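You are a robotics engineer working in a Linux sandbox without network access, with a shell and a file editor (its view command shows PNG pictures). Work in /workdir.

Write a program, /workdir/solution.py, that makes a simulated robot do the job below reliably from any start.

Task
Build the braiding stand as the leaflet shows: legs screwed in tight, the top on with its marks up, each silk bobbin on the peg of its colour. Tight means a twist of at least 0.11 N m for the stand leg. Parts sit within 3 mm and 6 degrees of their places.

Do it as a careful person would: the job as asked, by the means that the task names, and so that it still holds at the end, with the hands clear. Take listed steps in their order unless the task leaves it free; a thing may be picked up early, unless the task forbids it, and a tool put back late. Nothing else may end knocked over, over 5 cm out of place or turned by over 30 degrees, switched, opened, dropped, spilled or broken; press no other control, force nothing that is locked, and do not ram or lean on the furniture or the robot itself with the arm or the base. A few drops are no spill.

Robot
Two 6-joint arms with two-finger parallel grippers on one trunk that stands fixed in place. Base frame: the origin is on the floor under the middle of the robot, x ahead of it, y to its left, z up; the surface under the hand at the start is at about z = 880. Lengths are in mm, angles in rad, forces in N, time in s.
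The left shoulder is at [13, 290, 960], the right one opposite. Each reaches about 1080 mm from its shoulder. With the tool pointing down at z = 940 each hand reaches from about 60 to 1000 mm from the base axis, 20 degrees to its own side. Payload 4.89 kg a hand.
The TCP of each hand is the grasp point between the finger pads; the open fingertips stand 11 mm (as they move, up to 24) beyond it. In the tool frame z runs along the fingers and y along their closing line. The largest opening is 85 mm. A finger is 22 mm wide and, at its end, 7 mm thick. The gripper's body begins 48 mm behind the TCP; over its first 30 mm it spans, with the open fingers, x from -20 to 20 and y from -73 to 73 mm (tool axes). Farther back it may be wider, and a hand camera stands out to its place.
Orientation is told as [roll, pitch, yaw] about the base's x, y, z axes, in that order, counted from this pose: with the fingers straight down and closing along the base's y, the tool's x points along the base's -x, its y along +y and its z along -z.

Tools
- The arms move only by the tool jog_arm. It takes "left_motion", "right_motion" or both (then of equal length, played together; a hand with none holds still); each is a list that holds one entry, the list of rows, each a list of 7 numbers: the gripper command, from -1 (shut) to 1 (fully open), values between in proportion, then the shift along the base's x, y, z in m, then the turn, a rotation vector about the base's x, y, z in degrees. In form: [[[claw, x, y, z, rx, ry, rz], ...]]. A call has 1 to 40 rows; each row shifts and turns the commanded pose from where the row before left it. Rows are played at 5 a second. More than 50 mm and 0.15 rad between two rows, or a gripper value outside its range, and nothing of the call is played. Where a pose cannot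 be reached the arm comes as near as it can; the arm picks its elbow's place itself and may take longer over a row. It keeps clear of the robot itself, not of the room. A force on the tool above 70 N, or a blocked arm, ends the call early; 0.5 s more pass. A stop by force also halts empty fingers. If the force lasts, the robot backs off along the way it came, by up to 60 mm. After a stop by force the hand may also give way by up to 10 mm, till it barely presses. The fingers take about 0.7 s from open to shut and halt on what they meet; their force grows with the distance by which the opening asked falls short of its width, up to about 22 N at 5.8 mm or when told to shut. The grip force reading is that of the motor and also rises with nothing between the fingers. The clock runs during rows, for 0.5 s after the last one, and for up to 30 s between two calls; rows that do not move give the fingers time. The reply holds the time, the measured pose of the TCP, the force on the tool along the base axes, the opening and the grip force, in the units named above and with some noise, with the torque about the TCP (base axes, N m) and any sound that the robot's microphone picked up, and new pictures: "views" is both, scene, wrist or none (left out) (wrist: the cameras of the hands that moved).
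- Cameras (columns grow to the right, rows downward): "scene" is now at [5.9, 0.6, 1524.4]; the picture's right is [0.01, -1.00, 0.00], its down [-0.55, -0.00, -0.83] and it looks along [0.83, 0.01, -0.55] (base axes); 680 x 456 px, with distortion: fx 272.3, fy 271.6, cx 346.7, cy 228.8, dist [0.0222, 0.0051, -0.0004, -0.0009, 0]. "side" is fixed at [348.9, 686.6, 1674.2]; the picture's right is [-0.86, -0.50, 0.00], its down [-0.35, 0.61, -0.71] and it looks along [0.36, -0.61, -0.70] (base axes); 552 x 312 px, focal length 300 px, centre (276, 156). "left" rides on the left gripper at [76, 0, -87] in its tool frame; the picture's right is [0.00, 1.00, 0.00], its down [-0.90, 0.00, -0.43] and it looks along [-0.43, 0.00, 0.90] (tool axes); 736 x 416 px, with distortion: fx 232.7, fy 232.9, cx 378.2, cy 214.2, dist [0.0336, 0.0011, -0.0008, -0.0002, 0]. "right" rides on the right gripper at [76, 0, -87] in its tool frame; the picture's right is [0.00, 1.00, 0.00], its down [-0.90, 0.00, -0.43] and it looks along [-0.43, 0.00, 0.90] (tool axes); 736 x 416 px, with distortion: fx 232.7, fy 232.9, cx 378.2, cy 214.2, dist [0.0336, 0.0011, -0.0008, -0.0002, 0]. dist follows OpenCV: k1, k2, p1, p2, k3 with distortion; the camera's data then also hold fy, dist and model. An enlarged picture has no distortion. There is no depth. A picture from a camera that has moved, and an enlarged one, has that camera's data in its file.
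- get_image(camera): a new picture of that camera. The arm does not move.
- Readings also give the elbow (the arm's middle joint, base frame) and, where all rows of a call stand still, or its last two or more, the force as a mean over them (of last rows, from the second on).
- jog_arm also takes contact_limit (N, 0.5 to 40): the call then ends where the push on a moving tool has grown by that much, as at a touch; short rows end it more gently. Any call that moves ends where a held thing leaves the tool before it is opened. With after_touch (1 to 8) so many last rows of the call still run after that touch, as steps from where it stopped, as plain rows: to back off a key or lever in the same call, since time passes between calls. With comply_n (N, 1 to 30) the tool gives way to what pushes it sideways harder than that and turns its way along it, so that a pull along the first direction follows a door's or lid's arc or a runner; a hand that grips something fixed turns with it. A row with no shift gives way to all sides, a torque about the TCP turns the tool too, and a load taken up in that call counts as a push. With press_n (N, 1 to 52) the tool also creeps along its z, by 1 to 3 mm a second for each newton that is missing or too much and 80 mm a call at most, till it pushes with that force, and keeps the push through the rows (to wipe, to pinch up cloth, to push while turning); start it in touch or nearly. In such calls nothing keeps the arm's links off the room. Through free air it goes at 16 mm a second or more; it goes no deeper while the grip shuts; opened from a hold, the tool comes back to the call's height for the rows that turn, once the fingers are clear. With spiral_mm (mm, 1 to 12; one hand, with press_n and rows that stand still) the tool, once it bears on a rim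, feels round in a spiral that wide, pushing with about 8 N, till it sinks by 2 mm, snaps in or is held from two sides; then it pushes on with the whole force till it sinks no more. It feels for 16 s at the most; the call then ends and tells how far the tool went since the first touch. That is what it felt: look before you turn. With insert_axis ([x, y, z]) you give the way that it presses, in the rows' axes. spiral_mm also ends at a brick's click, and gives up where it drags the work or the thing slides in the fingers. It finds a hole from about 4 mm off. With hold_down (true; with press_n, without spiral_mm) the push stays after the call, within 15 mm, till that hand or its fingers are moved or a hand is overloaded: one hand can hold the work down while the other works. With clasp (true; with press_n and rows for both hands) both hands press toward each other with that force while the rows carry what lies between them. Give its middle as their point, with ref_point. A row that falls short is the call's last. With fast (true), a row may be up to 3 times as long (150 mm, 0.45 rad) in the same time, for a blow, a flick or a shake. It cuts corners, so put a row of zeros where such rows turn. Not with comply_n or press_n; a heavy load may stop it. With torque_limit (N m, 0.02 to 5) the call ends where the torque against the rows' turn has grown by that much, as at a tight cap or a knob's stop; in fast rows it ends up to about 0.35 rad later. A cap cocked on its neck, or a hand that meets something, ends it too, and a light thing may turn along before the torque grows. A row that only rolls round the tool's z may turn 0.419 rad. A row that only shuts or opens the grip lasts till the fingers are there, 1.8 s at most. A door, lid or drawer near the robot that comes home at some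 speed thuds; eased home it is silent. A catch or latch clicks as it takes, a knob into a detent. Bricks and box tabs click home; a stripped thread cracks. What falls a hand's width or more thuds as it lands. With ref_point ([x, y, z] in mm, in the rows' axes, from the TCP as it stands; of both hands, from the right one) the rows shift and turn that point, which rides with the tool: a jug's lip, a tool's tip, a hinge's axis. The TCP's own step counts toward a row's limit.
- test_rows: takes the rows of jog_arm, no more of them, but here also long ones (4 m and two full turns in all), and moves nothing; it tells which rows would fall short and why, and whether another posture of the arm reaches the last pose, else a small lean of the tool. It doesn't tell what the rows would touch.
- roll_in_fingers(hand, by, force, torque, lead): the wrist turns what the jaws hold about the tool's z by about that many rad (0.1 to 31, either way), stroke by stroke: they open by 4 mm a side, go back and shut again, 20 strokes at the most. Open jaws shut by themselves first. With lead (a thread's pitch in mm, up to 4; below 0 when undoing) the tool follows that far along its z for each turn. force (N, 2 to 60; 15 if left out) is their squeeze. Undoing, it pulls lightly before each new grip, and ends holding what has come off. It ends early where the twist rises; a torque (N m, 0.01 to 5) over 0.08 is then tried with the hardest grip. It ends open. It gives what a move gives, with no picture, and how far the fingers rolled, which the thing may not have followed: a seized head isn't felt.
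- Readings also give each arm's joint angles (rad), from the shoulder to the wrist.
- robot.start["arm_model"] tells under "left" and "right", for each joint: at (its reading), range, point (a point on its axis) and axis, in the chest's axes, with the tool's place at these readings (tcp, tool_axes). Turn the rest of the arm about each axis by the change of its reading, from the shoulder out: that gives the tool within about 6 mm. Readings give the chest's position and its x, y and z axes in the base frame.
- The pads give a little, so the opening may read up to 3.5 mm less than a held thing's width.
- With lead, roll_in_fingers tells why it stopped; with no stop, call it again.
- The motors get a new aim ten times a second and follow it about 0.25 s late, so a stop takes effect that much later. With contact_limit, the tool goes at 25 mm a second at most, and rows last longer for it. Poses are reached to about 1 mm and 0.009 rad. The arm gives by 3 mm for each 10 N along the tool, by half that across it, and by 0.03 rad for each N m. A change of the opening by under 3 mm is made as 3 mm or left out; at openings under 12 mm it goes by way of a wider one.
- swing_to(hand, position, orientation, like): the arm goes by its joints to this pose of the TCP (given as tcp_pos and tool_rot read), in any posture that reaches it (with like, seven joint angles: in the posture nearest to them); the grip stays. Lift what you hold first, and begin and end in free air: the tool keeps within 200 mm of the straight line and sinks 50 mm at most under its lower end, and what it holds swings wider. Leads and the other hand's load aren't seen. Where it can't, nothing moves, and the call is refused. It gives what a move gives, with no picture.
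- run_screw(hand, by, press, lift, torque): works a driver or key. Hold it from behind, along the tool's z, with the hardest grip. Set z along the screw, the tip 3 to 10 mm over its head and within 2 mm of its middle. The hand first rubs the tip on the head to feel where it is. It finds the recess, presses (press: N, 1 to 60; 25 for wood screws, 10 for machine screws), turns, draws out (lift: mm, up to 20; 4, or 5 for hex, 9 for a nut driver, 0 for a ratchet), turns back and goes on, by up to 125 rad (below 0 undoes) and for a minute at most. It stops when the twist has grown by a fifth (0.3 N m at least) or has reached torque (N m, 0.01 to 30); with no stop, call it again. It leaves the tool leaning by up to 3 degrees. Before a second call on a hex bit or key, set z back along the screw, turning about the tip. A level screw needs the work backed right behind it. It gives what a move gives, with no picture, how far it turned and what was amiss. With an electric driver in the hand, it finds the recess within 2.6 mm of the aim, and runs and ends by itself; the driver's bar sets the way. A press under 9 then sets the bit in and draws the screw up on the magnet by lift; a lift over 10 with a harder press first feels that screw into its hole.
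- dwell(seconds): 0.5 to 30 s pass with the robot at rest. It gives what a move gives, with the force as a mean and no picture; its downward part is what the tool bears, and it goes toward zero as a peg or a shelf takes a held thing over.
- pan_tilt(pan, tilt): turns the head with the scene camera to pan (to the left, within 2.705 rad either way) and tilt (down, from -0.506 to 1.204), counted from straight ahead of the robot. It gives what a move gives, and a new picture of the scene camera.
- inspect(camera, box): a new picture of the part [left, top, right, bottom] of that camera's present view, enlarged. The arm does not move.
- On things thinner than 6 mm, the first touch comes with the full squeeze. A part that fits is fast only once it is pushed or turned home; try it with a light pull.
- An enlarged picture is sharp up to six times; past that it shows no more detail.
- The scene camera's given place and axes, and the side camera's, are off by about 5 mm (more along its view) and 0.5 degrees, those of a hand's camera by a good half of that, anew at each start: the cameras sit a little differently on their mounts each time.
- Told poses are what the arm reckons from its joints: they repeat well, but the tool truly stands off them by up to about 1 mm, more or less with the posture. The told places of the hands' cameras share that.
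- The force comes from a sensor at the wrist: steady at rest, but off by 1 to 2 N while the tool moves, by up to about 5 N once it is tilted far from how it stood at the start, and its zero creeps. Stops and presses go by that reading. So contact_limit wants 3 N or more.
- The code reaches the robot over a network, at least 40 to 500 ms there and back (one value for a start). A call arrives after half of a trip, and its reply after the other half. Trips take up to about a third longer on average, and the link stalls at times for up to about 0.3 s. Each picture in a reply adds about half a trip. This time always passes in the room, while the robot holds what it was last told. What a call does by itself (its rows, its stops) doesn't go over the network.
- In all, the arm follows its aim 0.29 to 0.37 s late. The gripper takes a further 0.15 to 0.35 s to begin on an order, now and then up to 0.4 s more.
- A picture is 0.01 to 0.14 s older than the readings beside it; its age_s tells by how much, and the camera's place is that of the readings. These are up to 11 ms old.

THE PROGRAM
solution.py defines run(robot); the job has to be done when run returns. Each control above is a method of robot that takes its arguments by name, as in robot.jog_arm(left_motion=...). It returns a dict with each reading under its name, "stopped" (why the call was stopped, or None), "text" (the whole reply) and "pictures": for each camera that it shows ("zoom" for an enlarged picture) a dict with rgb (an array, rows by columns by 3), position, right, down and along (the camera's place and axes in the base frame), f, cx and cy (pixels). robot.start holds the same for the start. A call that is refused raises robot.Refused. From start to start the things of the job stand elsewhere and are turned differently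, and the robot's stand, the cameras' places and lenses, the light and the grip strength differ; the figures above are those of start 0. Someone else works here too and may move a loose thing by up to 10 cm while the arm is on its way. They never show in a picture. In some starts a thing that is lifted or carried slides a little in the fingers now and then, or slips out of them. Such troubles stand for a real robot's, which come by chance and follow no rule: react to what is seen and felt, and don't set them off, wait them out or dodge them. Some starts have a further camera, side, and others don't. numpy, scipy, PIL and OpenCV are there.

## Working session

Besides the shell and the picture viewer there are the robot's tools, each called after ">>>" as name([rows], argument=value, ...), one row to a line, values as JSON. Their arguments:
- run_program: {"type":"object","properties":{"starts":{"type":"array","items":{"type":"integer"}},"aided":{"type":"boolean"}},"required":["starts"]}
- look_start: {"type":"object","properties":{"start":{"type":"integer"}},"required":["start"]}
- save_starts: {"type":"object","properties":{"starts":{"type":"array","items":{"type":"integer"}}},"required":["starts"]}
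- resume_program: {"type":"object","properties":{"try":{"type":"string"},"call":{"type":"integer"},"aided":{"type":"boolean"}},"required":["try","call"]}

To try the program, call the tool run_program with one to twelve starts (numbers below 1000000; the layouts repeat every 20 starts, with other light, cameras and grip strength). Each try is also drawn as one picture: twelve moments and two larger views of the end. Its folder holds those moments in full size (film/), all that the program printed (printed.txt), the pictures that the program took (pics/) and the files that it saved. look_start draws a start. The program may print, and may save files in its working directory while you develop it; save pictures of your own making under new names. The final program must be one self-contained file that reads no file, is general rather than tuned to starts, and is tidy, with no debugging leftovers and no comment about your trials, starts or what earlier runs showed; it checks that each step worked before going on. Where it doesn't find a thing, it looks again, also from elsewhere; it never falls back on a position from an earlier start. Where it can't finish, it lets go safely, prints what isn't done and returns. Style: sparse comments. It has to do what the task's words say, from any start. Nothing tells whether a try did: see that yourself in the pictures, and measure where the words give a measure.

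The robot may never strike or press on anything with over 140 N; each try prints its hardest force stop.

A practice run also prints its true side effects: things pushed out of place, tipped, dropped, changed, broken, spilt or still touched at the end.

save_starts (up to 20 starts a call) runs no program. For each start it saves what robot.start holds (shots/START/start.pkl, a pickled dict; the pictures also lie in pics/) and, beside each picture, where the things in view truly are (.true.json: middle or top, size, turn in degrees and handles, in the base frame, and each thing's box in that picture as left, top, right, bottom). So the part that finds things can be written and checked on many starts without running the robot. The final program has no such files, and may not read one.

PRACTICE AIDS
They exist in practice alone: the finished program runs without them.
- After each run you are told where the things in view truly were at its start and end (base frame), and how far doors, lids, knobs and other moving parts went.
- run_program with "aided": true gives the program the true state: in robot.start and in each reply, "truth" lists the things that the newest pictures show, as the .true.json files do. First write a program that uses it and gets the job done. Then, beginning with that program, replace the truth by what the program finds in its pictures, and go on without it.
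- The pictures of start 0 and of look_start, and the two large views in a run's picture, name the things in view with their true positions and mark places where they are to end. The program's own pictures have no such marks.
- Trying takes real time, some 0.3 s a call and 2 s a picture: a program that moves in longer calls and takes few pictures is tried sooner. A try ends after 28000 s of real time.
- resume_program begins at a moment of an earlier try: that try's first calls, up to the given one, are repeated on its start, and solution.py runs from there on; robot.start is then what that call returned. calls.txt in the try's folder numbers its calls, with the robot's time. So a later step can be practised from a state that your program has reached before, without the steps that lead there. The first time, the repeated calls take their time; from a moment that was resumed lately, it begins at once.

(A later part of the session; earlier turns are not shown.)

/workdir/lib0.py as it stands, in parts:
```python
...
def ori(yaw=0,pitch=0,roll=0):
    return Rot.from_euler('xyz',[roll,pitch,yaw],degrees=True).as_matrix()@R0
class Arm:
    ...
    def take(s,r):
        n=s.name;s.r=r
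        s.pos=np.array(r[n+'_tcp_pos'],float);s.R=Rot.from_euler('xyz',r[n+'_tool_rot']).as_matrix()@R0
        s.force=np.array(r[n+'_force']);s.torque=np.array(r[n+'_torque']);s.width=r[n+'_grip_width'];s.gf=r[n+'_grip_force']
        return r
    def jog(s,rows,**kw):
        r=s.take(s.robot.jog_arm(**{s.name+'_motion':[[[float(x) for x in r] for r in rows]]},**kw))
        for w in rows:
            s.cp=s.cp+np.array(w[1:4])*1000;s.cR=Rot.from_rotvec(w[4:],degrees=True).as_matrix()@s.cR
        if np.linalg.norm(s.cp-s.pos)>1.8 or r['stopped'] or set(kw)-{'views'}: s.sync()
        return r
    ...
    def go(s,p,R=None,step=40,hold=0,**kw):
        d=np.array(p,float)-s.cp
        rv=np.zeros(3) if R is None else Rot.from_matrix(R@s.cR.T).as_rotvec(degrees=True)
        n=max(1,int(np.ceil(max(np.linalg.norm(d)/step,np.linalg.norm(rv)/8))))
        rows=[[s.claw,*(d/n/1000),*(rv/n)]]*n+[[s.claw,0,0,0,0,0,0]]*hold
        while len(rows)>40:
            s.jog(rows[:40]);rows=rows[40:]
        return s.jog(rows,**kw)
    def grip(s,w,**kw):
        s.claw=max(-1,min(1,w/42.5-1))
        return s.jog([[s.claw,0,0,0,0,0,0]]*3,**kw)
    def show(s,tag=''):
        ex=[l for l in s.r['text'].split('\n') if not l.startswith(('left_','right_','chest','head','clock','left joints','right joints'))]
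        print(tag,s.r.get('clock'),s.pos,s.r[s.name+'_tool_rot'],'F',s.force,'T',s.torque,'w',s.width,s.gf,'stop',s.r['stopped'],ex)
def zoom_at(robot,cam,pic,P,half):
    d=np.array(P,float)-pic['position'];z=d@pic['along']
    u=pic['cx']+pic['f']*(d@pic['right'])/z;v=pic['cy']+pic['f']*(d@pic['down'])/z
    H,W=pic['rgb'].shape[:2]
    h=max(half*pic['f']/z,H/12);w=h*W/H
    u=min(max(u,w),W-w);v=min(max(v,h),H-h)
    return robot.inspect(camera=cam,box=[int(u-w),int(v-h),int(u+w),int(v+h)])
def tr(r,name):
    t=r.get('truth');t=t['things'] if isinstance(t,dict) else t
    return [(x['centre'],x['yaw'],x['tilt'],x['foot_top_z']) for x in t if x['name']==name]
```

View /workdir/v/a.png

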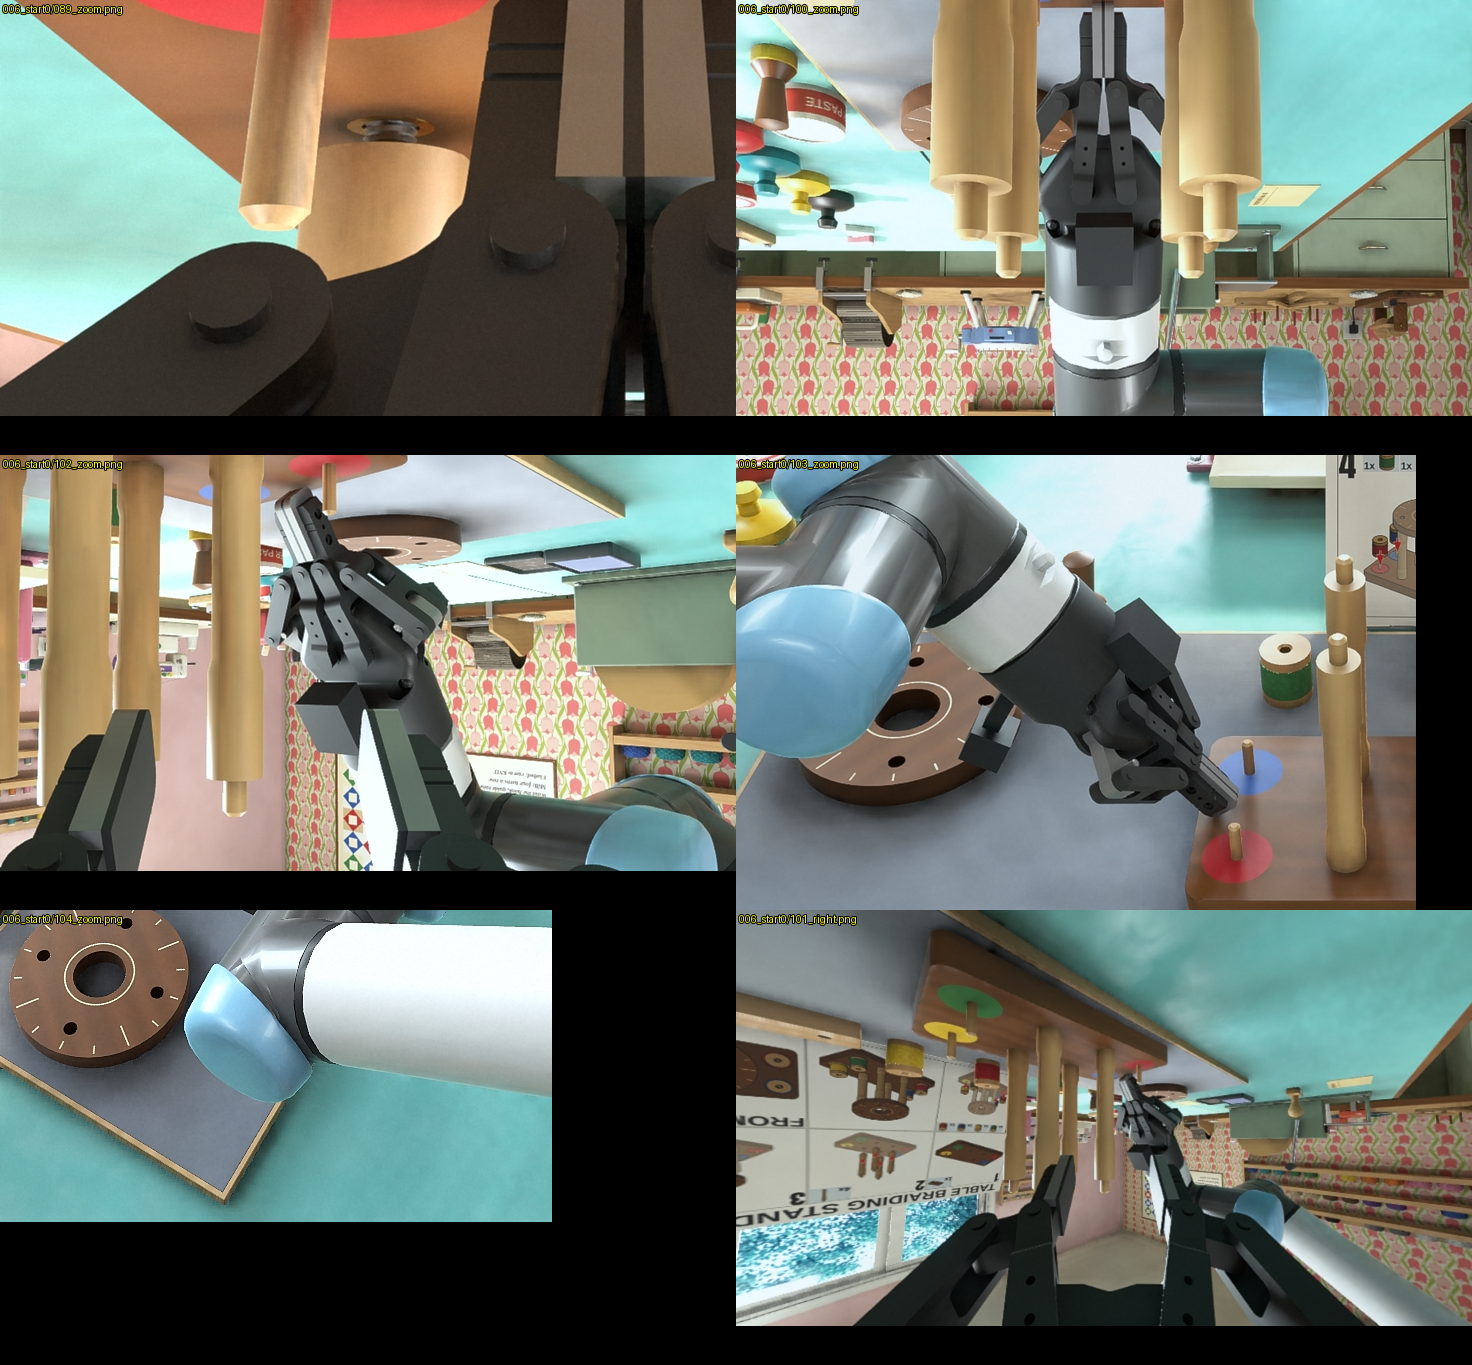

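```bash
cd /workdir; for r in runs/*; do echo $r; stat -c '   %y %n' $r/solution.py $r/printed.txt $r/pics $r/film; tail -1 $r/calls.txt; ls $r/pics/*.png | wc -l; done; stat -c '%y %n' runs/006_start0/pics/*.png | head -60 | cut -c12-19,36- | tr '\n' ' '; ps aux | head -20
```

```text
runs/002_start0
   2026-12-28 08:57:04.254798767 +0000 runs/002_start0/solution.py
   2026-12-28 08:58:15.501192819 +0000 runs/002_start0/printed.txt
   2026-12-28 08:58:15.481047122 +0000 runs/002_start0/pics
   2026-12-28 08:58:31.069193563 +0000 runs/002_start0/film
16 17.9 s inspect
17
runs/003_start0
   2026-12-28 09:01:12.501417433 +0000 runs/003_start0/solution.py
   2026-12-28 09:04:08.129209677 +0000 runs/003_start0/printed.txt
   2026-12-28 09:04:08.113463095 +0000 runs/003_start0/pics
   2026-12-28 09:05:04.325212363 +0000 runs/003_start0/film
32 44.1 s inspect
21
runs/004_start0
   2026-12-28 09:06:37.815891708 +0000 runs/004_start0/solution.py
   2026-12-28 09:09:09.945224105 +0000 runs/004_start0/printed.txt
   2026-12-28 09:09:09.910531827 +0000 runs/004_start0/pics
   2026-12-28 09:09:26.645224904 +0000 runs/004_start0/film
51 39.6 s inspect
30
runs/005_start0
   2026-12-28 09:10:47.129396234 +0000 runs/005_start0/solution.py
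   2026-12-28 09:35:10.757298722 +0000 runs/005_start0/printed.txt
   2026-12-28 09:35:10.738455738 +0000 runs/005_start0/pics
   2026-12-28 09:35:29.497299618 +0000 runs/005_start0/film
45 223.7 s jog_arm
28
runs/006_start0
   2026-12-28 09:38:30.922496925 +0000 runs/006_start0/solution.py
   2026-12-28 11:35:54.237645006 +0000 runs/006_start0/printed.txt
   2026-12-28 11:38:24.150182554 +0000 runs/006_start0/pics
   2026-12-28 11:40:58.529659553 +0000 runs/006_start0/film
87 584.5 s inspect
48
00:00:00 runs/006_start0/pics/000_left.png 00:00:00 runs/006_start0/pics/000_right.png 00:00:00 runs/006_start0/pics/000_scene.png 00:00:00 runs/006_start0/pics/000_side.png 00:00:00 runs/006_start0/pics/006_left.png 00:00:00 runs/006_start0/pics/006_scene.png 00:00:00 runs/006_start0/pics/017_right.png 00:00:00 runs/006_start0/pics/019_right.png 00:00:00 runs/006_start0/pics/021_right.png 00:00:00 runs/006_start0/pics/022_right.png 00:00:00 runs/006_start0/pics/024_left.png 00:00:00 runs/006_start0/pics/025_zoom.png 00:00:00 runs/006_start0/pics/028_right.png 00:00:00 runs/006_start0/pics/031_right.png 00:00:00 runs/006_start0/pics/034_right.png 00:00:00 runs/006_start0/pics/034_scene.png 00:00:00 runs/006_start0/pics/042_right.png 00:00:00 runs/006_start0/pics/043_right.png 00:00:00 runs/006_start0/pics/044_left.png 00:00:00 runs/006_start0/pics/046_zoom.png 00:00:00 runs/006_start0/pics/049_right.png 00:00:00 runs/006_start0/pics/052_right.png 00:00:00 runs/006_start0/pics/055_right.png 00:00:00 runs/006_start0/pics/055_scene.png 00:00:00 runs/006_start0/pics/063_right.png 00:00:00 runs/006_start0/pics/065_right.png 00:00:00 runs/006_start0/pics/066_right.png 00:00:00 runs/006_start0/pics/068_left.png 00:00:00 runs/006_start0/pics/069_zoom.png 00:00:00 runs/006_start0/pics/072_right.png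 00:00:00 runs/006_start0/pics/075_right.png 00:00:00 runs/006_start0/pics/078_right.png 00:00:00 runs/006_start0/pics/078_scene.png 00:00:00 runs/006_start0/pics/086_right.png 00:00:00 runs/006_start0/pics/087_right.png 00:00:00 runs/006_start0/pics/088_left.png 00:00:00 runs/006_start0/pics/089_zoom.png 00:00:00 runs/006_start0/pics/092_right.png 00:00:00 runs/006_start0/pics/095_right.png 00:00:00 runs/006_start0/pics/098_right.png 00:00:00 runs/006_start0/pics/098_scene.png 00:00:00 runs/006_start0/pics/099_right.png 00:00:00 runs/006_start0/pics/100_zoom.png 00:00:00 runs/006_start0/pics/101_right.png 00:00:00 runs/006_start0/pics/101_scene.png 00:00:00 runs/006_start0/pics/102_zoom.png 00:00:00 runs/006_start0/pics/103_zoom.png 00:00:00 runs/006_start0/pics/104_zoom.png USER       PID %CPU %MEM    VSZ   RSS TTY      STAT START   TIME COMMAND
root         1  0.1  0.3  65204 13124 ?        S<Ll 08:44   0:20 /process_api --firecracker-init --addr 0.0.0.0:2024 --max-ws-buffer-size 32768 --block-local-connections --log-vsock-port 5002 --control-vsock-port 5001 --listen-vsock-port 2024 --tcp-readiness-only --auth-required
root         2  0.0  0.0      0     0 ?        S    08:44   0:00 [kthreadd]
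root         3  0.0  0.0      0     0 ?        S    08:44   0:00 [pool_workqueue_release]
root         4  0.0  0.0      0     0 ?        I<   08:44   0:00 [kworker/R-rcu_gp]
root         5  0.0  0.0      0     0 ?        I<   08:44   0:00 [kworker/R-sync_wq]
root         6  0.0  0.0      0     0 ?        I<   08:44   0:00 [kworker/R-kvfree_rcu_reclaim]
root         7  0.0  0.0      0     0 ?        I<   08:44   0:00 [kworker/R-slub_flushwq]
root         8  0.0  0.0      0     0 ?        I<   08:44   0:00 [kworker/R-netns]
root        10  0.0  0.0      0     0 ?        I<   08:44   0:00 [kworker/0:0H-kblockd]
root        13  0.0  0.0      0     0 ?        I<   08:44   0:00 [kworker/R-mm_percpu_wq]
root        14  0.0  0.0      0     0 ?        S    08:44   0:00 [ksoftirqd/0]
root        15  0.0  0.0      0     0 ?        I    08:44   0:00 [rcu_preempt]
root        16  0.0  0.0      0     0 ?        S    08:44   0:00 [rcu_exp_par_gp_kthread_worker/0]
root        17  0.0  0.0      0     0 ?        S    08:44   0:00 [rcu_exp_gp_kthread_worker]
root        18  0.0  0.0      0     0 ?        S    08:44   0:00 [migration/0]
root        19  0.0  0.0      0     0 ?        I<   08:44   0:00 [kworker/R-vmap_drain]
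root        20  0.0  0.0      0     0 ?        I<   08:44   0:00 [kworker/R-vmap_drain_helpers]
root        21  0.0  0.0      0     0 ?        S    08:44   0:00 [cpuhp/0]
root        22  0.0  0.0      0     0 ?        S    08:44   0:00 [cpuhp/1]
```

```bash
cd /workdir; cat >> lib0.py <<'E'
import time
def lean(az,tilt,flip=False):
    Rz=Rot.from_euler('z',az-180,degrees=True).as_matrix()
    R=Rz@ori(pitch=-tilt)
    return R@np.diag([-1,-1,1]) if flip else R
class Logged:
    def __init__(s,robot):
        s.robot=robot;s.start=robot.start;s.Refused=robot.Refused;s.log=[];s.clock=0;s.n=0
    def __getattr__(s,name):
        def call(**kw):
            t=time.time();r=getattr(s.robot,name)(**kw);dt=time.time()-t
            c=r.get('clock',s.clock);s.n+=1
            s.log.append(dict(n=s.n,name=name,kw=kw,real=dt,sim=c-s.clock,at=t,reply={k:(v if k!='pictures' else {a:{x:y for x,y in b.items() if x!='rgb'} for a,b in v.items()}) for k,v in r.items()}))
            s.clock=c
            pickle.dump(s.log,open('log.pkl','wb'))
            return r
        return call
E
cat lib0.py > solution.py; cat >> solution.py <<'E'
def run(robot):
    robot=Logged(robot);st=robot.start;print('t0',time.time())
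    L=Arm(robot,'left',st);A=Arm(robot,'right',st)
    B=np.array(tr(st,'braiding stand base')[0][0]);B[2]=916
    hold=B[1]>100
    L.go([330,520,1200],ori());A.go([330,-520,1200],ori())
    sc=robot.get_image(camera='scene')['pictures']['scene']
    for dy in (300,0,-300): zoom_at(robot,'scene',sc,B+[110,dy,30],140)
    def view(H,p,R,tg,half):
        r=H.go(p,R,views='wrist');zoom_at(robot,H.name,r['pictures'][H.name],tg,half)
    for H,sg in ((L,1),(A,-1)):
        view(H,B+[0,0,200],ori(),B,100)
        view(H,B+[0,0,110],ori(yaw=-sg*110),B,130)
        view(H,B+[0,0,90],lean(sg*90,30),B,130)
        if H is L:
            view(H,B+[130,300,180],ori(),B+[70,300,0],130)
            if hold:
                L.go(B+[0,126,80],lean(90,35));L.grip(0);L.go(B+[0,126,30],step=15)
                L.jog([[-1,0,0,0,0,0,0]]*5,press_n=20,hold_down=True,insert_axis=[0,0,-1]);L.show('hold')
            else: L.go([330,520,1200],ori())
    A.claw=44/42.5-1
    A.go(B+[0,-100,230],ori())
    leg=B+[168,-190,0]
    view(A,leg+[-20,-60,230],ori(),leg+[0,-90,80],110)
    view(A,leg+[0,0,195],ori(),leg+[0,0,80],60)
    A.go(leg+[0,0,129],step=25);A.grip(0);A.show('grip')
    A.go(leg+[0,0,185],step=25);h=B+[-37,37,0];A.go(h+[0,0,185]);
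    view(A,h+[0,0,152],ori(),h+[0,0,12],30)
    A.jog([[-1,0,0,-0.003,0,0,0]]*6,contact_limit=4);A.show('touch')
    total=0
    for k in range(8):
        q=A.r['right_joint angles'][6];room=2.95-q
        if total<22: a=min(room,23-total);n=int(np.ceil(a/0.41))
        else: a=min(room,3.0);n=int(np.ceil(a/0.12))
        A.claw=-1
        r=A.jog([[-1,0,0,0,0,0,0]]*(k>0)+[[-1,0,0,-0.0015*a/6.28/n,0,0,-np.degrees(a)/n]]*n,torque_limit=0.17)
        q2=A.r['right_joint angles'][6];total+=q2-q;A.show(f'turn {total:.2f} {q2}');print(tr(robot.get_image(camera='right'),'stand leg')[0]) if total>22 else 0
        if r['stopped']:
            robot.dwell(seconds=0.5);A.take(robot.dwell(seconds=0.5));A.show('dwell');break
        if q2>2.0:
            a=min(q2+2.95,max(27.5-total,2)) ;n=int(np.ceil(a/0.41));c=33/42.5-1
            A.jog([[c,0,0,0,0,0,0]]+[[c,0,0,0,0,0,np.degrees(a)/n]]*n);A.show('back')
    A.grip(44);A.go(A.pos+[0,0,70]);view(A,h+[0,0,200],ori(),h+[0,0,120],50)
    print(tr(A.r,'stand leg'),tr(A.r,'braiding stand base'))
    for l in robot.log: print(l['n'],l['name'][:4],'%.1f/%.1f'%(l['real'],l['sim']),end='; ')
    print('t1',time.time())
E
```

```text
(no output)
```

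>>> run_program(starts=[2,5,14], aided=true)

```text
start 2: the program ran to its end; ended at 102 s after 54 calls; force stops 0; side effects: braid base is still touched; picture: runs/007_start2/film.png
truly, at the start (base frame, mm): round stand top middle [701.0, 486.0, 901.0], turned 127.0 degrees; silk bobbin middle [573.0, -43.0, 912.0], turned -151.0 degrees; silk bobbin middle [699.0, -81.0, 912.0], turned -127.0 degrees; silk bobbin middle [724.0, 92.0, 912.0], turned -140.0 degrees; silk bobbin middle [849.0, 267.0, 897.0], turned 83.0 degrees; stand leg middle [770.0, -25.0, 988.0], turned -90.0 degrees; stand leg middle [770.0, -85.0, 988.0], turned -90.0 degrees; stand leg middle [770.0, -145.0, 988.0], turned -90.0 degrees; stand leg middle [770.0, -205.0, 988.0], turned -90.0 degrees; braiding stand base middle [602.0, 165.0, 917.0], turned -90.0 degrees; braiding stand board middle [670.0, 165.0, 895.0], turned -90.0 degrees; paste dauber middle [850.0, 420.0, 909.0], turned 90.0 degrees
truly, at the end (base frame, mm): round stand top middle [701.0, 486.0, 901.0], turned 126.0 degrees; silk bobbin middle [573.0, -43.0, 912.0], turned -151.0 degrees; silk bobbin middle [699.0, -81.0, 912.0], turned -127.0 degrees; silk bobbin middle [724.0, 92.0, 912.0], turned -140.0 degrees; silk bobbin middle [849.0, 267.0, 897.0], turned 83.0 degrees; stand leg middle [565.0, 202.0, 994.0], turned -85.0 degrees; stand leg middle [770.0, -85.0, 988.0], turned -90.0 degrees; stand leg middle [770.0, -145.0, 988.0], turned -90.0 degrees; stand leg middle [770.0, -205.0, 988.0], turned -90.0 degrees; braiding stand base middle [602.0, 165.0, 917.0], turned -90.0 degrees; braiding stand board middle [670.0, 165.0, 895.0], turned -90.0 degrees; paste dauber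 middle [850.0, 420.0, 909.0], turned 90.0 degrees; packing table top center drawer middle [491.0, 150.0, 677.0], slid to 0.0 (shut 0.0, open 288.0); paste pot middle [860.0, 500.0, 894.0], turned -90.0 degrees; leaflet middle [930.0, 22.0, 1013.0], turned -90.0 degrees
truly, parts that move: bag sealer arm turns from 20 (shut) to 0 (open) degrees: 20 at the start, 20 to 20 on the way, 20 at the end; packing table top center drawer slides from 0 (shut) to 288 (open) mm: 0 at the start, 0 to 0 on the way, 0 at the end
5, -2.607] F [0.6 0.  0.4] T [-0.01  0.07  0.  ] w 33.3 0.0 stop None []
turn 14.05 2.957 73.4 [ 565.5  202.5 1052.6] [0.002, 0.004, -2.234] F [-1.7  0.1  1.7] T [-0.02  0.05  0.02] w 23.2 31.5 stop None []
back 77.7 [ 565.4  202.9 1052.3] [0.002, -0.002, -2.609] F [ 0.1 -0.2  0. ] T [0.03 0.   0.  ] w 33.3 0.1 stop None []
turn 19.95 2.95 82.1 [ 565.4  202.9 1050.5] [0.0, 0.003, -2.229] F [0.9 0.6 0.2] T [-0.01 -0.03 -0.01] w 24.1 31.8 stop None []
back 86.5 [ 565.5  202.1 1050.4] [0.002, 0.0, -2.611] F [0.1 0.  0.3] T [-0.01  0.01  0.  ] w 33.6 0.0 stop None []
turn 23.00 0.105 89.4 [ 564.5  202.2 1050.6] [0.0, 0.002, 0.616] F [-1.6 -2.7  2.2] T [-0.04 -0.01  0.02] w 24.1 31.7 stop None []
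([565.0, 202.0, 994.0], 33.0, 0, [906.0, 1082.0])
turn 25.06 2.159 94.2 [ 565.2  202.7 1050.2] [0.0, 0.003, -1.438] F [-2.4  0.4  0.5] T [-0.03  0.   -0.2 ] w 24.1 31.6 stop stopped in row 19 (right hand): the torque grew by the amount asked; the commanded pose is now the measured one ['stopped in row 19 (right hand): the torque grew by the amount asked; the commanded pose is now the measured one']
([565.0, 202.0, 994.0], -85.0, 0, [906.0, 1082.0])
dwell 96.5 [ 565.2  202.7 1050.2] [0.0, 0.004, -1.436] F [-2.6  0.2  0.4] T [-0.04  0.03 -0.18] w 24.1 32.0 stop None []
[([565.0, 202.0, 994.0], -85.0, 0, [906.0, 1082.0]), ([770.0, -85.0, 988.0], -90.0, 0, [900.0, 1076.0]), ([770.0, -145.0, 988.0], -90.0, 0, [900.0, 1076.0]), ([770.0, -205.0, 988.0], -90.0, 0, [900.0, 1076.0])] [([602.0, 165.0, 917.0], -90.0, 0, [892.0, 942.0])]
1 jog_ 7.8/2.6; 2 jog_ 7.8/2.7; 3 get_ 2.4/0.0; 4 insp 1.7/0.0; 5 insp 1.4/0.0; 6 insp 1.5/0.0; 7 jog_ 11.9/3.6; 8 insp 1.5/0.0; 9 jog_ 12.1/3.6; 10 insp 2.0/0.0; 11 jog_ 6.9/1.8; 12 insp 1.4/0.0; 13 jog_ 10.4/3.2; 14 insp 1.4/0.0; 15 jog_ 8.9/3.2; 16 jog_ 6.4/2.3; 17 jog_ 8.2/1.4; 18 jog_ 15.0/1.7; 19 jog_ 57.4/4.5; 20 insp 3.1/0.0; 21 jog_ 46.5/3.6; 22 insp 2.5/0.0; 23 jog_ 32.2/2.6; 24 insp 2.8/0.0; 25 jog_ 37.5/3.2; 26 jog_ 18.4/1.9; 27 insp 3.2/0.0; 28 jog_ 24.5/2.1; 29 insp 2.3/0.0; 30 jog_ 17.1/1.4; 31 jog_ 22.4/1.8; 32 jog_ 17.9/1.3; 33 jog_ 33.2/2.5; 34 jog_ 12.6/0.8; 35 insp 2.2/0.0; 36 jog_ 23.5/2.1; 37 jog_ 21.8/1.9; 38 jog_ 53.5/4.9; 39 jog_ 47.8/4.2; 40 jog_ 40.7/4.3; 41 jog_ 45.1/4.2; 42 jog_ 43.7/4.3; 43 jog_ 53.1/4.4; 44 jog_ 49.7/4.4; 45 jog_ 33.4/2.9; 46 get_ 2.1/0.0; 47 jog_ 61.6/4.8; 48 get_ 2.8/0.0; 49 dwel 14.0/1.2; 50 dwel 14.0/1.1; 51 jog_ 23.3/1.6; 52 jog_ 15.1/1.1; 53 jog_ 43.9/3.0; 54 insp 3.9/0.0; t1 1798459383.7076716

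start 5: the program ran to its end; ended at 102 s after 51 calls; force stops 0; side effects: none; picture: runs/007_start5/film.png
truly, at the start (base frame, mm): round stand top middle [649.0, 317.0, 901.0], turned 139.0 degrees; silk bobbin middle [716.0, -62.0, 912.0], turned 50.0 degrees; silk bobbin middle [641.0, -283.0, 912.0], turned 40.0 degrees; silk bobbin middle [786.0, -24.0, 912.0], turned -51.0 degrees; silk bobbin middle [725.0, 169.0, 912.0], turned 142.0 degrees; stand leg middle [770.0, -175.0, 988.0], turned -90.0 degrees; stand leg middle [770.0, -235.0, 988.0], turned -90.0 degrees; stand leg middle [770.0, -295.0, 988.0], turned -90.0 degrees; stand leg middle [770.0, -355.0, 988.0], turned -90.0 degrees; bag sealer plug middle [743.0, -620.0, 965.0], turned -90.0 degrees; braiding stand base middle [602.0, 15.0, 917.0], turned -90.0 degrees; leaflet middle [930.0, -128.0, 1013.0], turned -90.0 degrees; yellow t-shirt middle [939.0, -437.0, 918.0], its own corners (two of the hem, then the upper outer ends) [[858.0, -445.0, 886.0], [923.0, -432.0, 886.0], [988.0, -536.0, 886.0], [882.0, -369.0, 886.0]], the middle of its top edge [1019.0, -459.0, 886.0], 19% lying open; sewing basket middle [930.0, -452.0, 925.0], turned -90.0 degrees; braiding stand board middle [670.0, 15.0, 895.0], turned -90.0 degrees
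truly, at the end (base frame, mm): round stand top middle [649.0, 317.0, 901.0], turned 139.0 degrees; silk bobbin middle [716.0, -62.0, 912.0], turned 50.0 degrees; silk bobbin middle [641.0, -283.0, 912.0], turned 40.0 degrees; silk bobbin middle [786.0, -24.0, 912.0], turned -51.0 degrees; silk bobbin middle [725.0, 169.0, 912.0], turned 142.0 degrees; stand leg middle [565.0, 52.0, 994.0], turned -84.0 degrees; stand leg middle [770.0, -235.0, 988.0], turned -90.0 degrees; stand leg middle [770.0, -295.0, 988.0], turned -90.0 degrees; stand leg middle [770.0, -355.0, 988.0], turned -90.0 degrees; braiding stand base middle [602.0, 15.0, 917.0], turned -90.0 degrees; braiding stand board middle [670.0, 15.0, 895.0], turned -90.0 degrees; repair ticket middle [370.0, 660.0, 881.0], turned -90.0 degrees; rubber stamp middle [470.0, 660.0, 919.0], turned -90.0 degrees; gummed tape dispenser lever middle [505.0, 822.0, 1066.0], turned to -0.0 degrees (shut 0.0, open 65.0); paste dauber middle [850.0, 270.0, 909.0], turned 90.0 degrees; leaflet middle [930.0, -128.0, 1013.0], turned -90.0 degrees
truly, parts that move: gummed tape dispenser lever turns from 0 (shut) to 65 (open) degrees: -0 at the start, -0 to -0 on the way, -0 at the end; bag sealer arm turns from 20 (shut) to 0 (open) degrees: 20 at the start, 20 to 20 on the way, 20 at the end; packing table top center drawer slides from 0 (shut) to 288 (open) mm: 0 at the start, 0 to 0 on the way, 0 at the end
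stop None []
back 67.7 [ 565.3   52.  1053.7] [0.0, -0.002, -2.772] F [ 0.1  0.3 -0.6] T [-0.02  0.01  0.  ] w 33.1 0.0 stop None []
turn 14.21 2.953 72.2 [ 564.9   52.1 1052.8] [0.0, -0.002, -2.396] F [ 0.   0.4 -0.2] T [-0.02  0.01  0.01] w 23.2 37.9 stop None []
back 76.6 [ 565.2   52.  1052.3] [0.0, -0.002, -2.772] F [ 0.2 -0.1 -0.8] T [ 0.03  0.03 -0.01] w 32.8 0.0 stop None []
turn 20.12 2.955 81.3 [ 565.1   52.3 1051.4] [0.0, -0.002, -2.398] F [-0.1  0.5 -0.4] T [ 0.   -0.03  0.01] w 23.9 37.7 stop None []
back 85.7 [ 565.    52.1 1050.6] [0.0, -0.002, -2.77] F [ 0.2  0.5 -1.4] T [-0.07  0.02 -0.01] w 33.1 0.1 stop None []
turn 23.01 -0.072 88.6 [ 564.9   52.1 1050.3] [0.002, 0.0, 0.629] F [ 0.1  0.3 -1.1] T [-0.05  0.03  0.02] w 23.9 37.8 stop None []
([565.0, 52.0, 995.0], 33.0, 0, [907.0, 1083.0])
turn 25.04 1.963 93.4 [ 564.8   52.2 1049.9] [0.0, 0.0, -1.407] F [-0.3  0.2  0. ] T [-0.02 -0.01 -0.21] w 23.9 37.6 stop stopped in row 19 (right hand): the torque grew by the amount asked; the commanded pose is now the measured one ['stopped in row 19 (right hand): the torque grew by the amount asked; the commanded pose is now the measured one']
([565.0, 52.0, 994.0], -84.0, 0, [906.0, 1082.0])
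dwell 96.0 [ 564.8   52.2 1049.9] [0.0, 0.0, -1.405] F [-0.6  0.2 -0.1] T [-0.02 -0.08 -0.17] w 23.9 38.3 stop None []
[([565.0, 52.0, 994.0], -84.0, 0, [906.0, 1082.0]), ([770.0, -235.0, 988.0], -90.0, 0, [900.0, 1076.0]), ([770.0, -295.0, 988.0], -90.0, 0, [900.0, 1076.0]), ([770.0, -355.0, 988.0], -90.0, 0, [900.0, 1076.0])] [([602.0, 15.0, 917.0], -90.0, 0, [892.0, 942.0])]
1 jog_ 9.0/3.1; 2 jog_ 7.9/2.6; 3 get_ 3.1/0.0; 4 insp 2.1/0.0; 5 insp 1.8/0.0; 6 insp 2.0/0.0; 7 jog_ 15.8/5.5; 8 insp 2.2/0.0; 9 jog_ 15.6/4.7; 10 insp 1.7/0.0; 11 jog_ 6.8/2.1; 12 insp 2.1/0.0; 13 jog_ 11.1/3.5; 14 insp 1.8/0.0; 15 jog_ 8.1/3.4; 16 jog_ 12.9/4.0; 17 insp 1.6/0.0; 18 jog_ 12.7/3.9; 19 insp 2.5/0.0; 20 jog_ 6.4/2.0; 21 insp 2.0/0.0; 22 jog_ 8.9/3.5; 23 jog_ 7.3/2.0; 24 insp 1.8/0.0; 25 jog_ 4.7/1.4; 26 insp 1.7/0.0; 27 jog_ 4.2/1.7; 28 jog_ 17.1/2.2; 29 jog_ 9.1/1.3; 30 jog_ 11.0/2.4; 31 jog_ 5.9/0.9; 32 insp 2.0/0.0; 33 jog_ 16.6/2.3; 34 jog_ 25.1/1.9; 35 jog_ 19.4/4.4; 36 jog_ 41.3/4.5; 37 jog_ 17.1/4.4; 38 jog_ 52.3/4.5; 39 jog_ 22.3/4.4; 40 jog_ 50.7/4.7; 41 jog_ 20.1/4.4; 42 jog_ 30.1/2.9; 43 get_ 3.2/0.0; 44 jog_ 46.2/4.8; 45 get_ 3.4/0.0; 46 dwel 11.9/1.4; 47 dwel 11.2/1.2; 48 jog_ 8.6/1.8; 49 jog_ 2.8/1.1; 50 jog_ 9.2/2.9; 51 insp 1.5/0.0; t1 1798458941.9028754

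start 14: the program ran to its end; ended at 107 s after 51 calls; force stops 0; side effects: none; picture: runs/007_start14/film.png
truly, at the start (base frame, mm): round stand top middle [580.0, 303.0, 901.0], turned -165.0 degrees; silk bobbin middle [662.0, -128.0, 912.0], turned 120.0 degrees; silk bobbin middle [746.0, -7.0, 912.0], turned -88.0 degrees; silk bobbin middle [698.0, 64.0, 912.0], turned 91.0 degrees; silk bobbin middle [720.0, 175.0, 912.0], turned -90.0 degrees; stand leg middle [720.0, -125.0, 988.0], turned -90.0 degrees; stand leg middle [720.0, -185.0, 988.0], turned -90.0 degrees; stand leg middle [720.0, -245.0, 988.0], turned -90.0 degrees; stand leg middle [720.0, -305.0, 988.0], turned -90.0 degrees; braiding stand base middle [552.0, 65.0, 917.0], turned -90.0 degrees; braiding stand board middle [620.0, 65.0, 895.0], turned -90.0 degrees
truly, at the end (base frame, mm): round stand top middle [580.0, 303.0, 901.0], turned -165.0 degrees; silk bobbin middle [662.0, -128.0, 912.0], turned 120.0 degrees; silk bobbin middle [746.0, -7.0, 912.0], turned -88.0 degrees; silk bobbin middle [698.0, 64.0, 912.0], turned 91.0 degrees; silk bobbin middle [720.0, 175.0, 912.0], turned -90.0 degrees; stand leg middle [515.0, 103.0, 994.0], turned -85.0 degrees; stand leg middle [720.0, -185.0, 988.0], turned -90.0 degrees; stand leg middle [720.0, -245.0, 988.0], turned -90.0 degrees; stand leg middle [720.0, -305.0, 988.0], turned -90.0 degrees; braiding stand base middle [552.0, 66.0, 917.0], turned -91.0 degrees; braiding stand board middle [620.0, 65.0, 895.0], turned -90.0 degrees; rubber stamp middle [420.0, 710.0, 919.0], turned -90.0 degrees; repair ticket middle [320.0, 710.0, 881.0], turned -90.0 degrees; paste dauber middle [800.0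, 320.0, 909.0], turned 90.0 degrees; leaflet middle [896.0, -71.0, 1013.0], turned -92.0 degrees; ink pad middle [600.0, 710.0, 888.0], turned -90.0 degrees
truly, parts that move: bag sealer arm turns from 20 (shut) to 0 (open) degrees: 20 at the start, 20 to 20 on the way, 20 at the end; packing table top center drawer slides from 0 (shut) to 288 (open) mm: 0 at the start, 0 to 0 on the way, 0 at the end; gummed tape dispenser lever turns from 0 (shut) to 65 (open) degrees: -0 at the start, -0 to -0 on the way, -0 at the end
.4 [ 515.5  102.7 1053.6] [-0.002, 0.0, -2.67] F [ 0.2 -0.4  0.4] T [0.04 0.04 0.02] w 33.1 0.0 stop None []
turn 14.11 2.953 75.1 [ 515.3  103.  1052.7] [-0.002, 0.002, -2.295] F [ 0.4 -0.1  1.1] T [-0.01  0.03  0.03] w 23.2 43.8 stop None []
back 79.5 [ 515.3  102.6 1052.8] [-0.005, -0.002, -2.674] F [ 0.5 -0.3  0.4] T [0.04 0.06 0.  ] w 32.7 0.0 stop None []
turn 20.02 2.957 84.2 [ 515.3  103.  1051.5] [-0.005, -0.004, -2.298] F [-2.  -0.9  3.9] T [-0.07  0.16  0.03] w 23.9 43.4 stop None []
back 89.1 [ 515.8  103.  1050.5] [-0.002, -0.005, -2.669] F [ 0.1 -0.3  1.1] T [0.04 0.01 0.  ] w 33.1 0.0 stop None []
turn 23.00 0.024 92.4 [ 514.9  102.5 1050.3] [0.0, 0.002, 0.635] F [-3.4 -1.  -0.2] T [-0.02 -0.01  0.03] w 23.9 43.9 stop None []
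([515.0, 103.0, 995.0], 33.0, 0, [907.0, 1083.0])
turn 25.06 2.079 97.5 [ 514.9  104.2 1049.9] [-0.002, -0.002, -1.417] F [ 0.1 -0.4  0.3] T [ 0.11  0.   -0.19] w 23.9 43.5 stop stopped in row 20 (right hand): the torque grew by the amount asked; the commanded pose is now the measured one ['stopped in row 20 (right hand): the torque grew by the amount asked; the commanded pose is now the measured one']
([515.0, 103.0, 994.0], -84.0, 0, [906.0, 1082.0])
dwell 100.2 [ 514.9  104.2 1049.9] [-0.002, -0.002, -1.412] F [-0.1 -0.2  0.5] T [ 0.09 -0.03 -0.14] w 23.9 44.1 stop None []
[([515.0, 103.0, 994.0], -85.0, 0, [906.0, 1082.0]), ([720.0, -185.0, 988.0], -90.0, 0, [900.0, 1076.0]), ([720.0, -245.0, 988.0], -90.0, 0, [900.0, 1076.0]), ([720.0, -305.0, 988.0], -90.0, 0, [900.0, 1076.0])] [([552.0, 66.0, 917.0], -91.0, 0, [892.0, 942.0])]
1 jog_ 7.1/2.6; 2 jog_ 7.9/2.6; 3 get_ 2.8/0.0; 4 insp 2.4/0.0; 5 insp 2.2/0.0; 6 insp 2.2/0.0; 7 jog_ 12.7/4.9; 8 insp 2.2/0.0; 9 jog_ 13.5/4.1; 10 insp 2.7/0.0; 11 jog_ 7.7/2.4; 12 insp 2.2/0.0; 13 jog_ 12.2/3.7; 14 insp 2.6/0.0; 15 jog_ 7.5/3.3; 16 jog_ 13.2/4.1; 17 insp 2.5/0.0; 18 jog_ 13.0/4.1; 19 insp 2.3/0.0; 20 jog_ 6.4/2.3; 21 insp 2.8/0.0; 22 jog_ 11.0/3.8; 23 jog_ 7.4/2.0; 24 insp 2.7/0.0; 25 jog_ 8.2/2.6; 26 insp 2.0/0.0; 27 jog_ 7.9/2.8; 28 jog_ 17.1/2.1; 29 jog_ 10.2/1.5; 30 jog_ 10.9/2.6; 31 jog_ 6.2/1.0; 32 insp 2.4/0.0; 33 jog_ 15.4/2.5; 34 jog_ 25.1/2.0; 35 jog_ 17.7/4.5; 36 jog_ 38.7/4.4; 37 jog_ 15.8/4.5; 38 jog_ 52.4/4.7; 39 jog_ 22.5/4.4; 40 jog_ 51.7/4.7; 41 jog_ 21.3/4.9; 42 jog_ 25.5/3.3; 43 get_ 3.5/0.0; 44 jog_ 49.6/5.1; 45 get_ 4.3/0.0; 46 dwel 12.7/1.5; 47 dwel 10.9/1.2; 48 jog_ 9.5/1.9; 49 jog_ 3.9/1.3; 50 jog_ 11.2/3.0; 51 insp 2.0/0.0; t1 1798458954.0379412
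```

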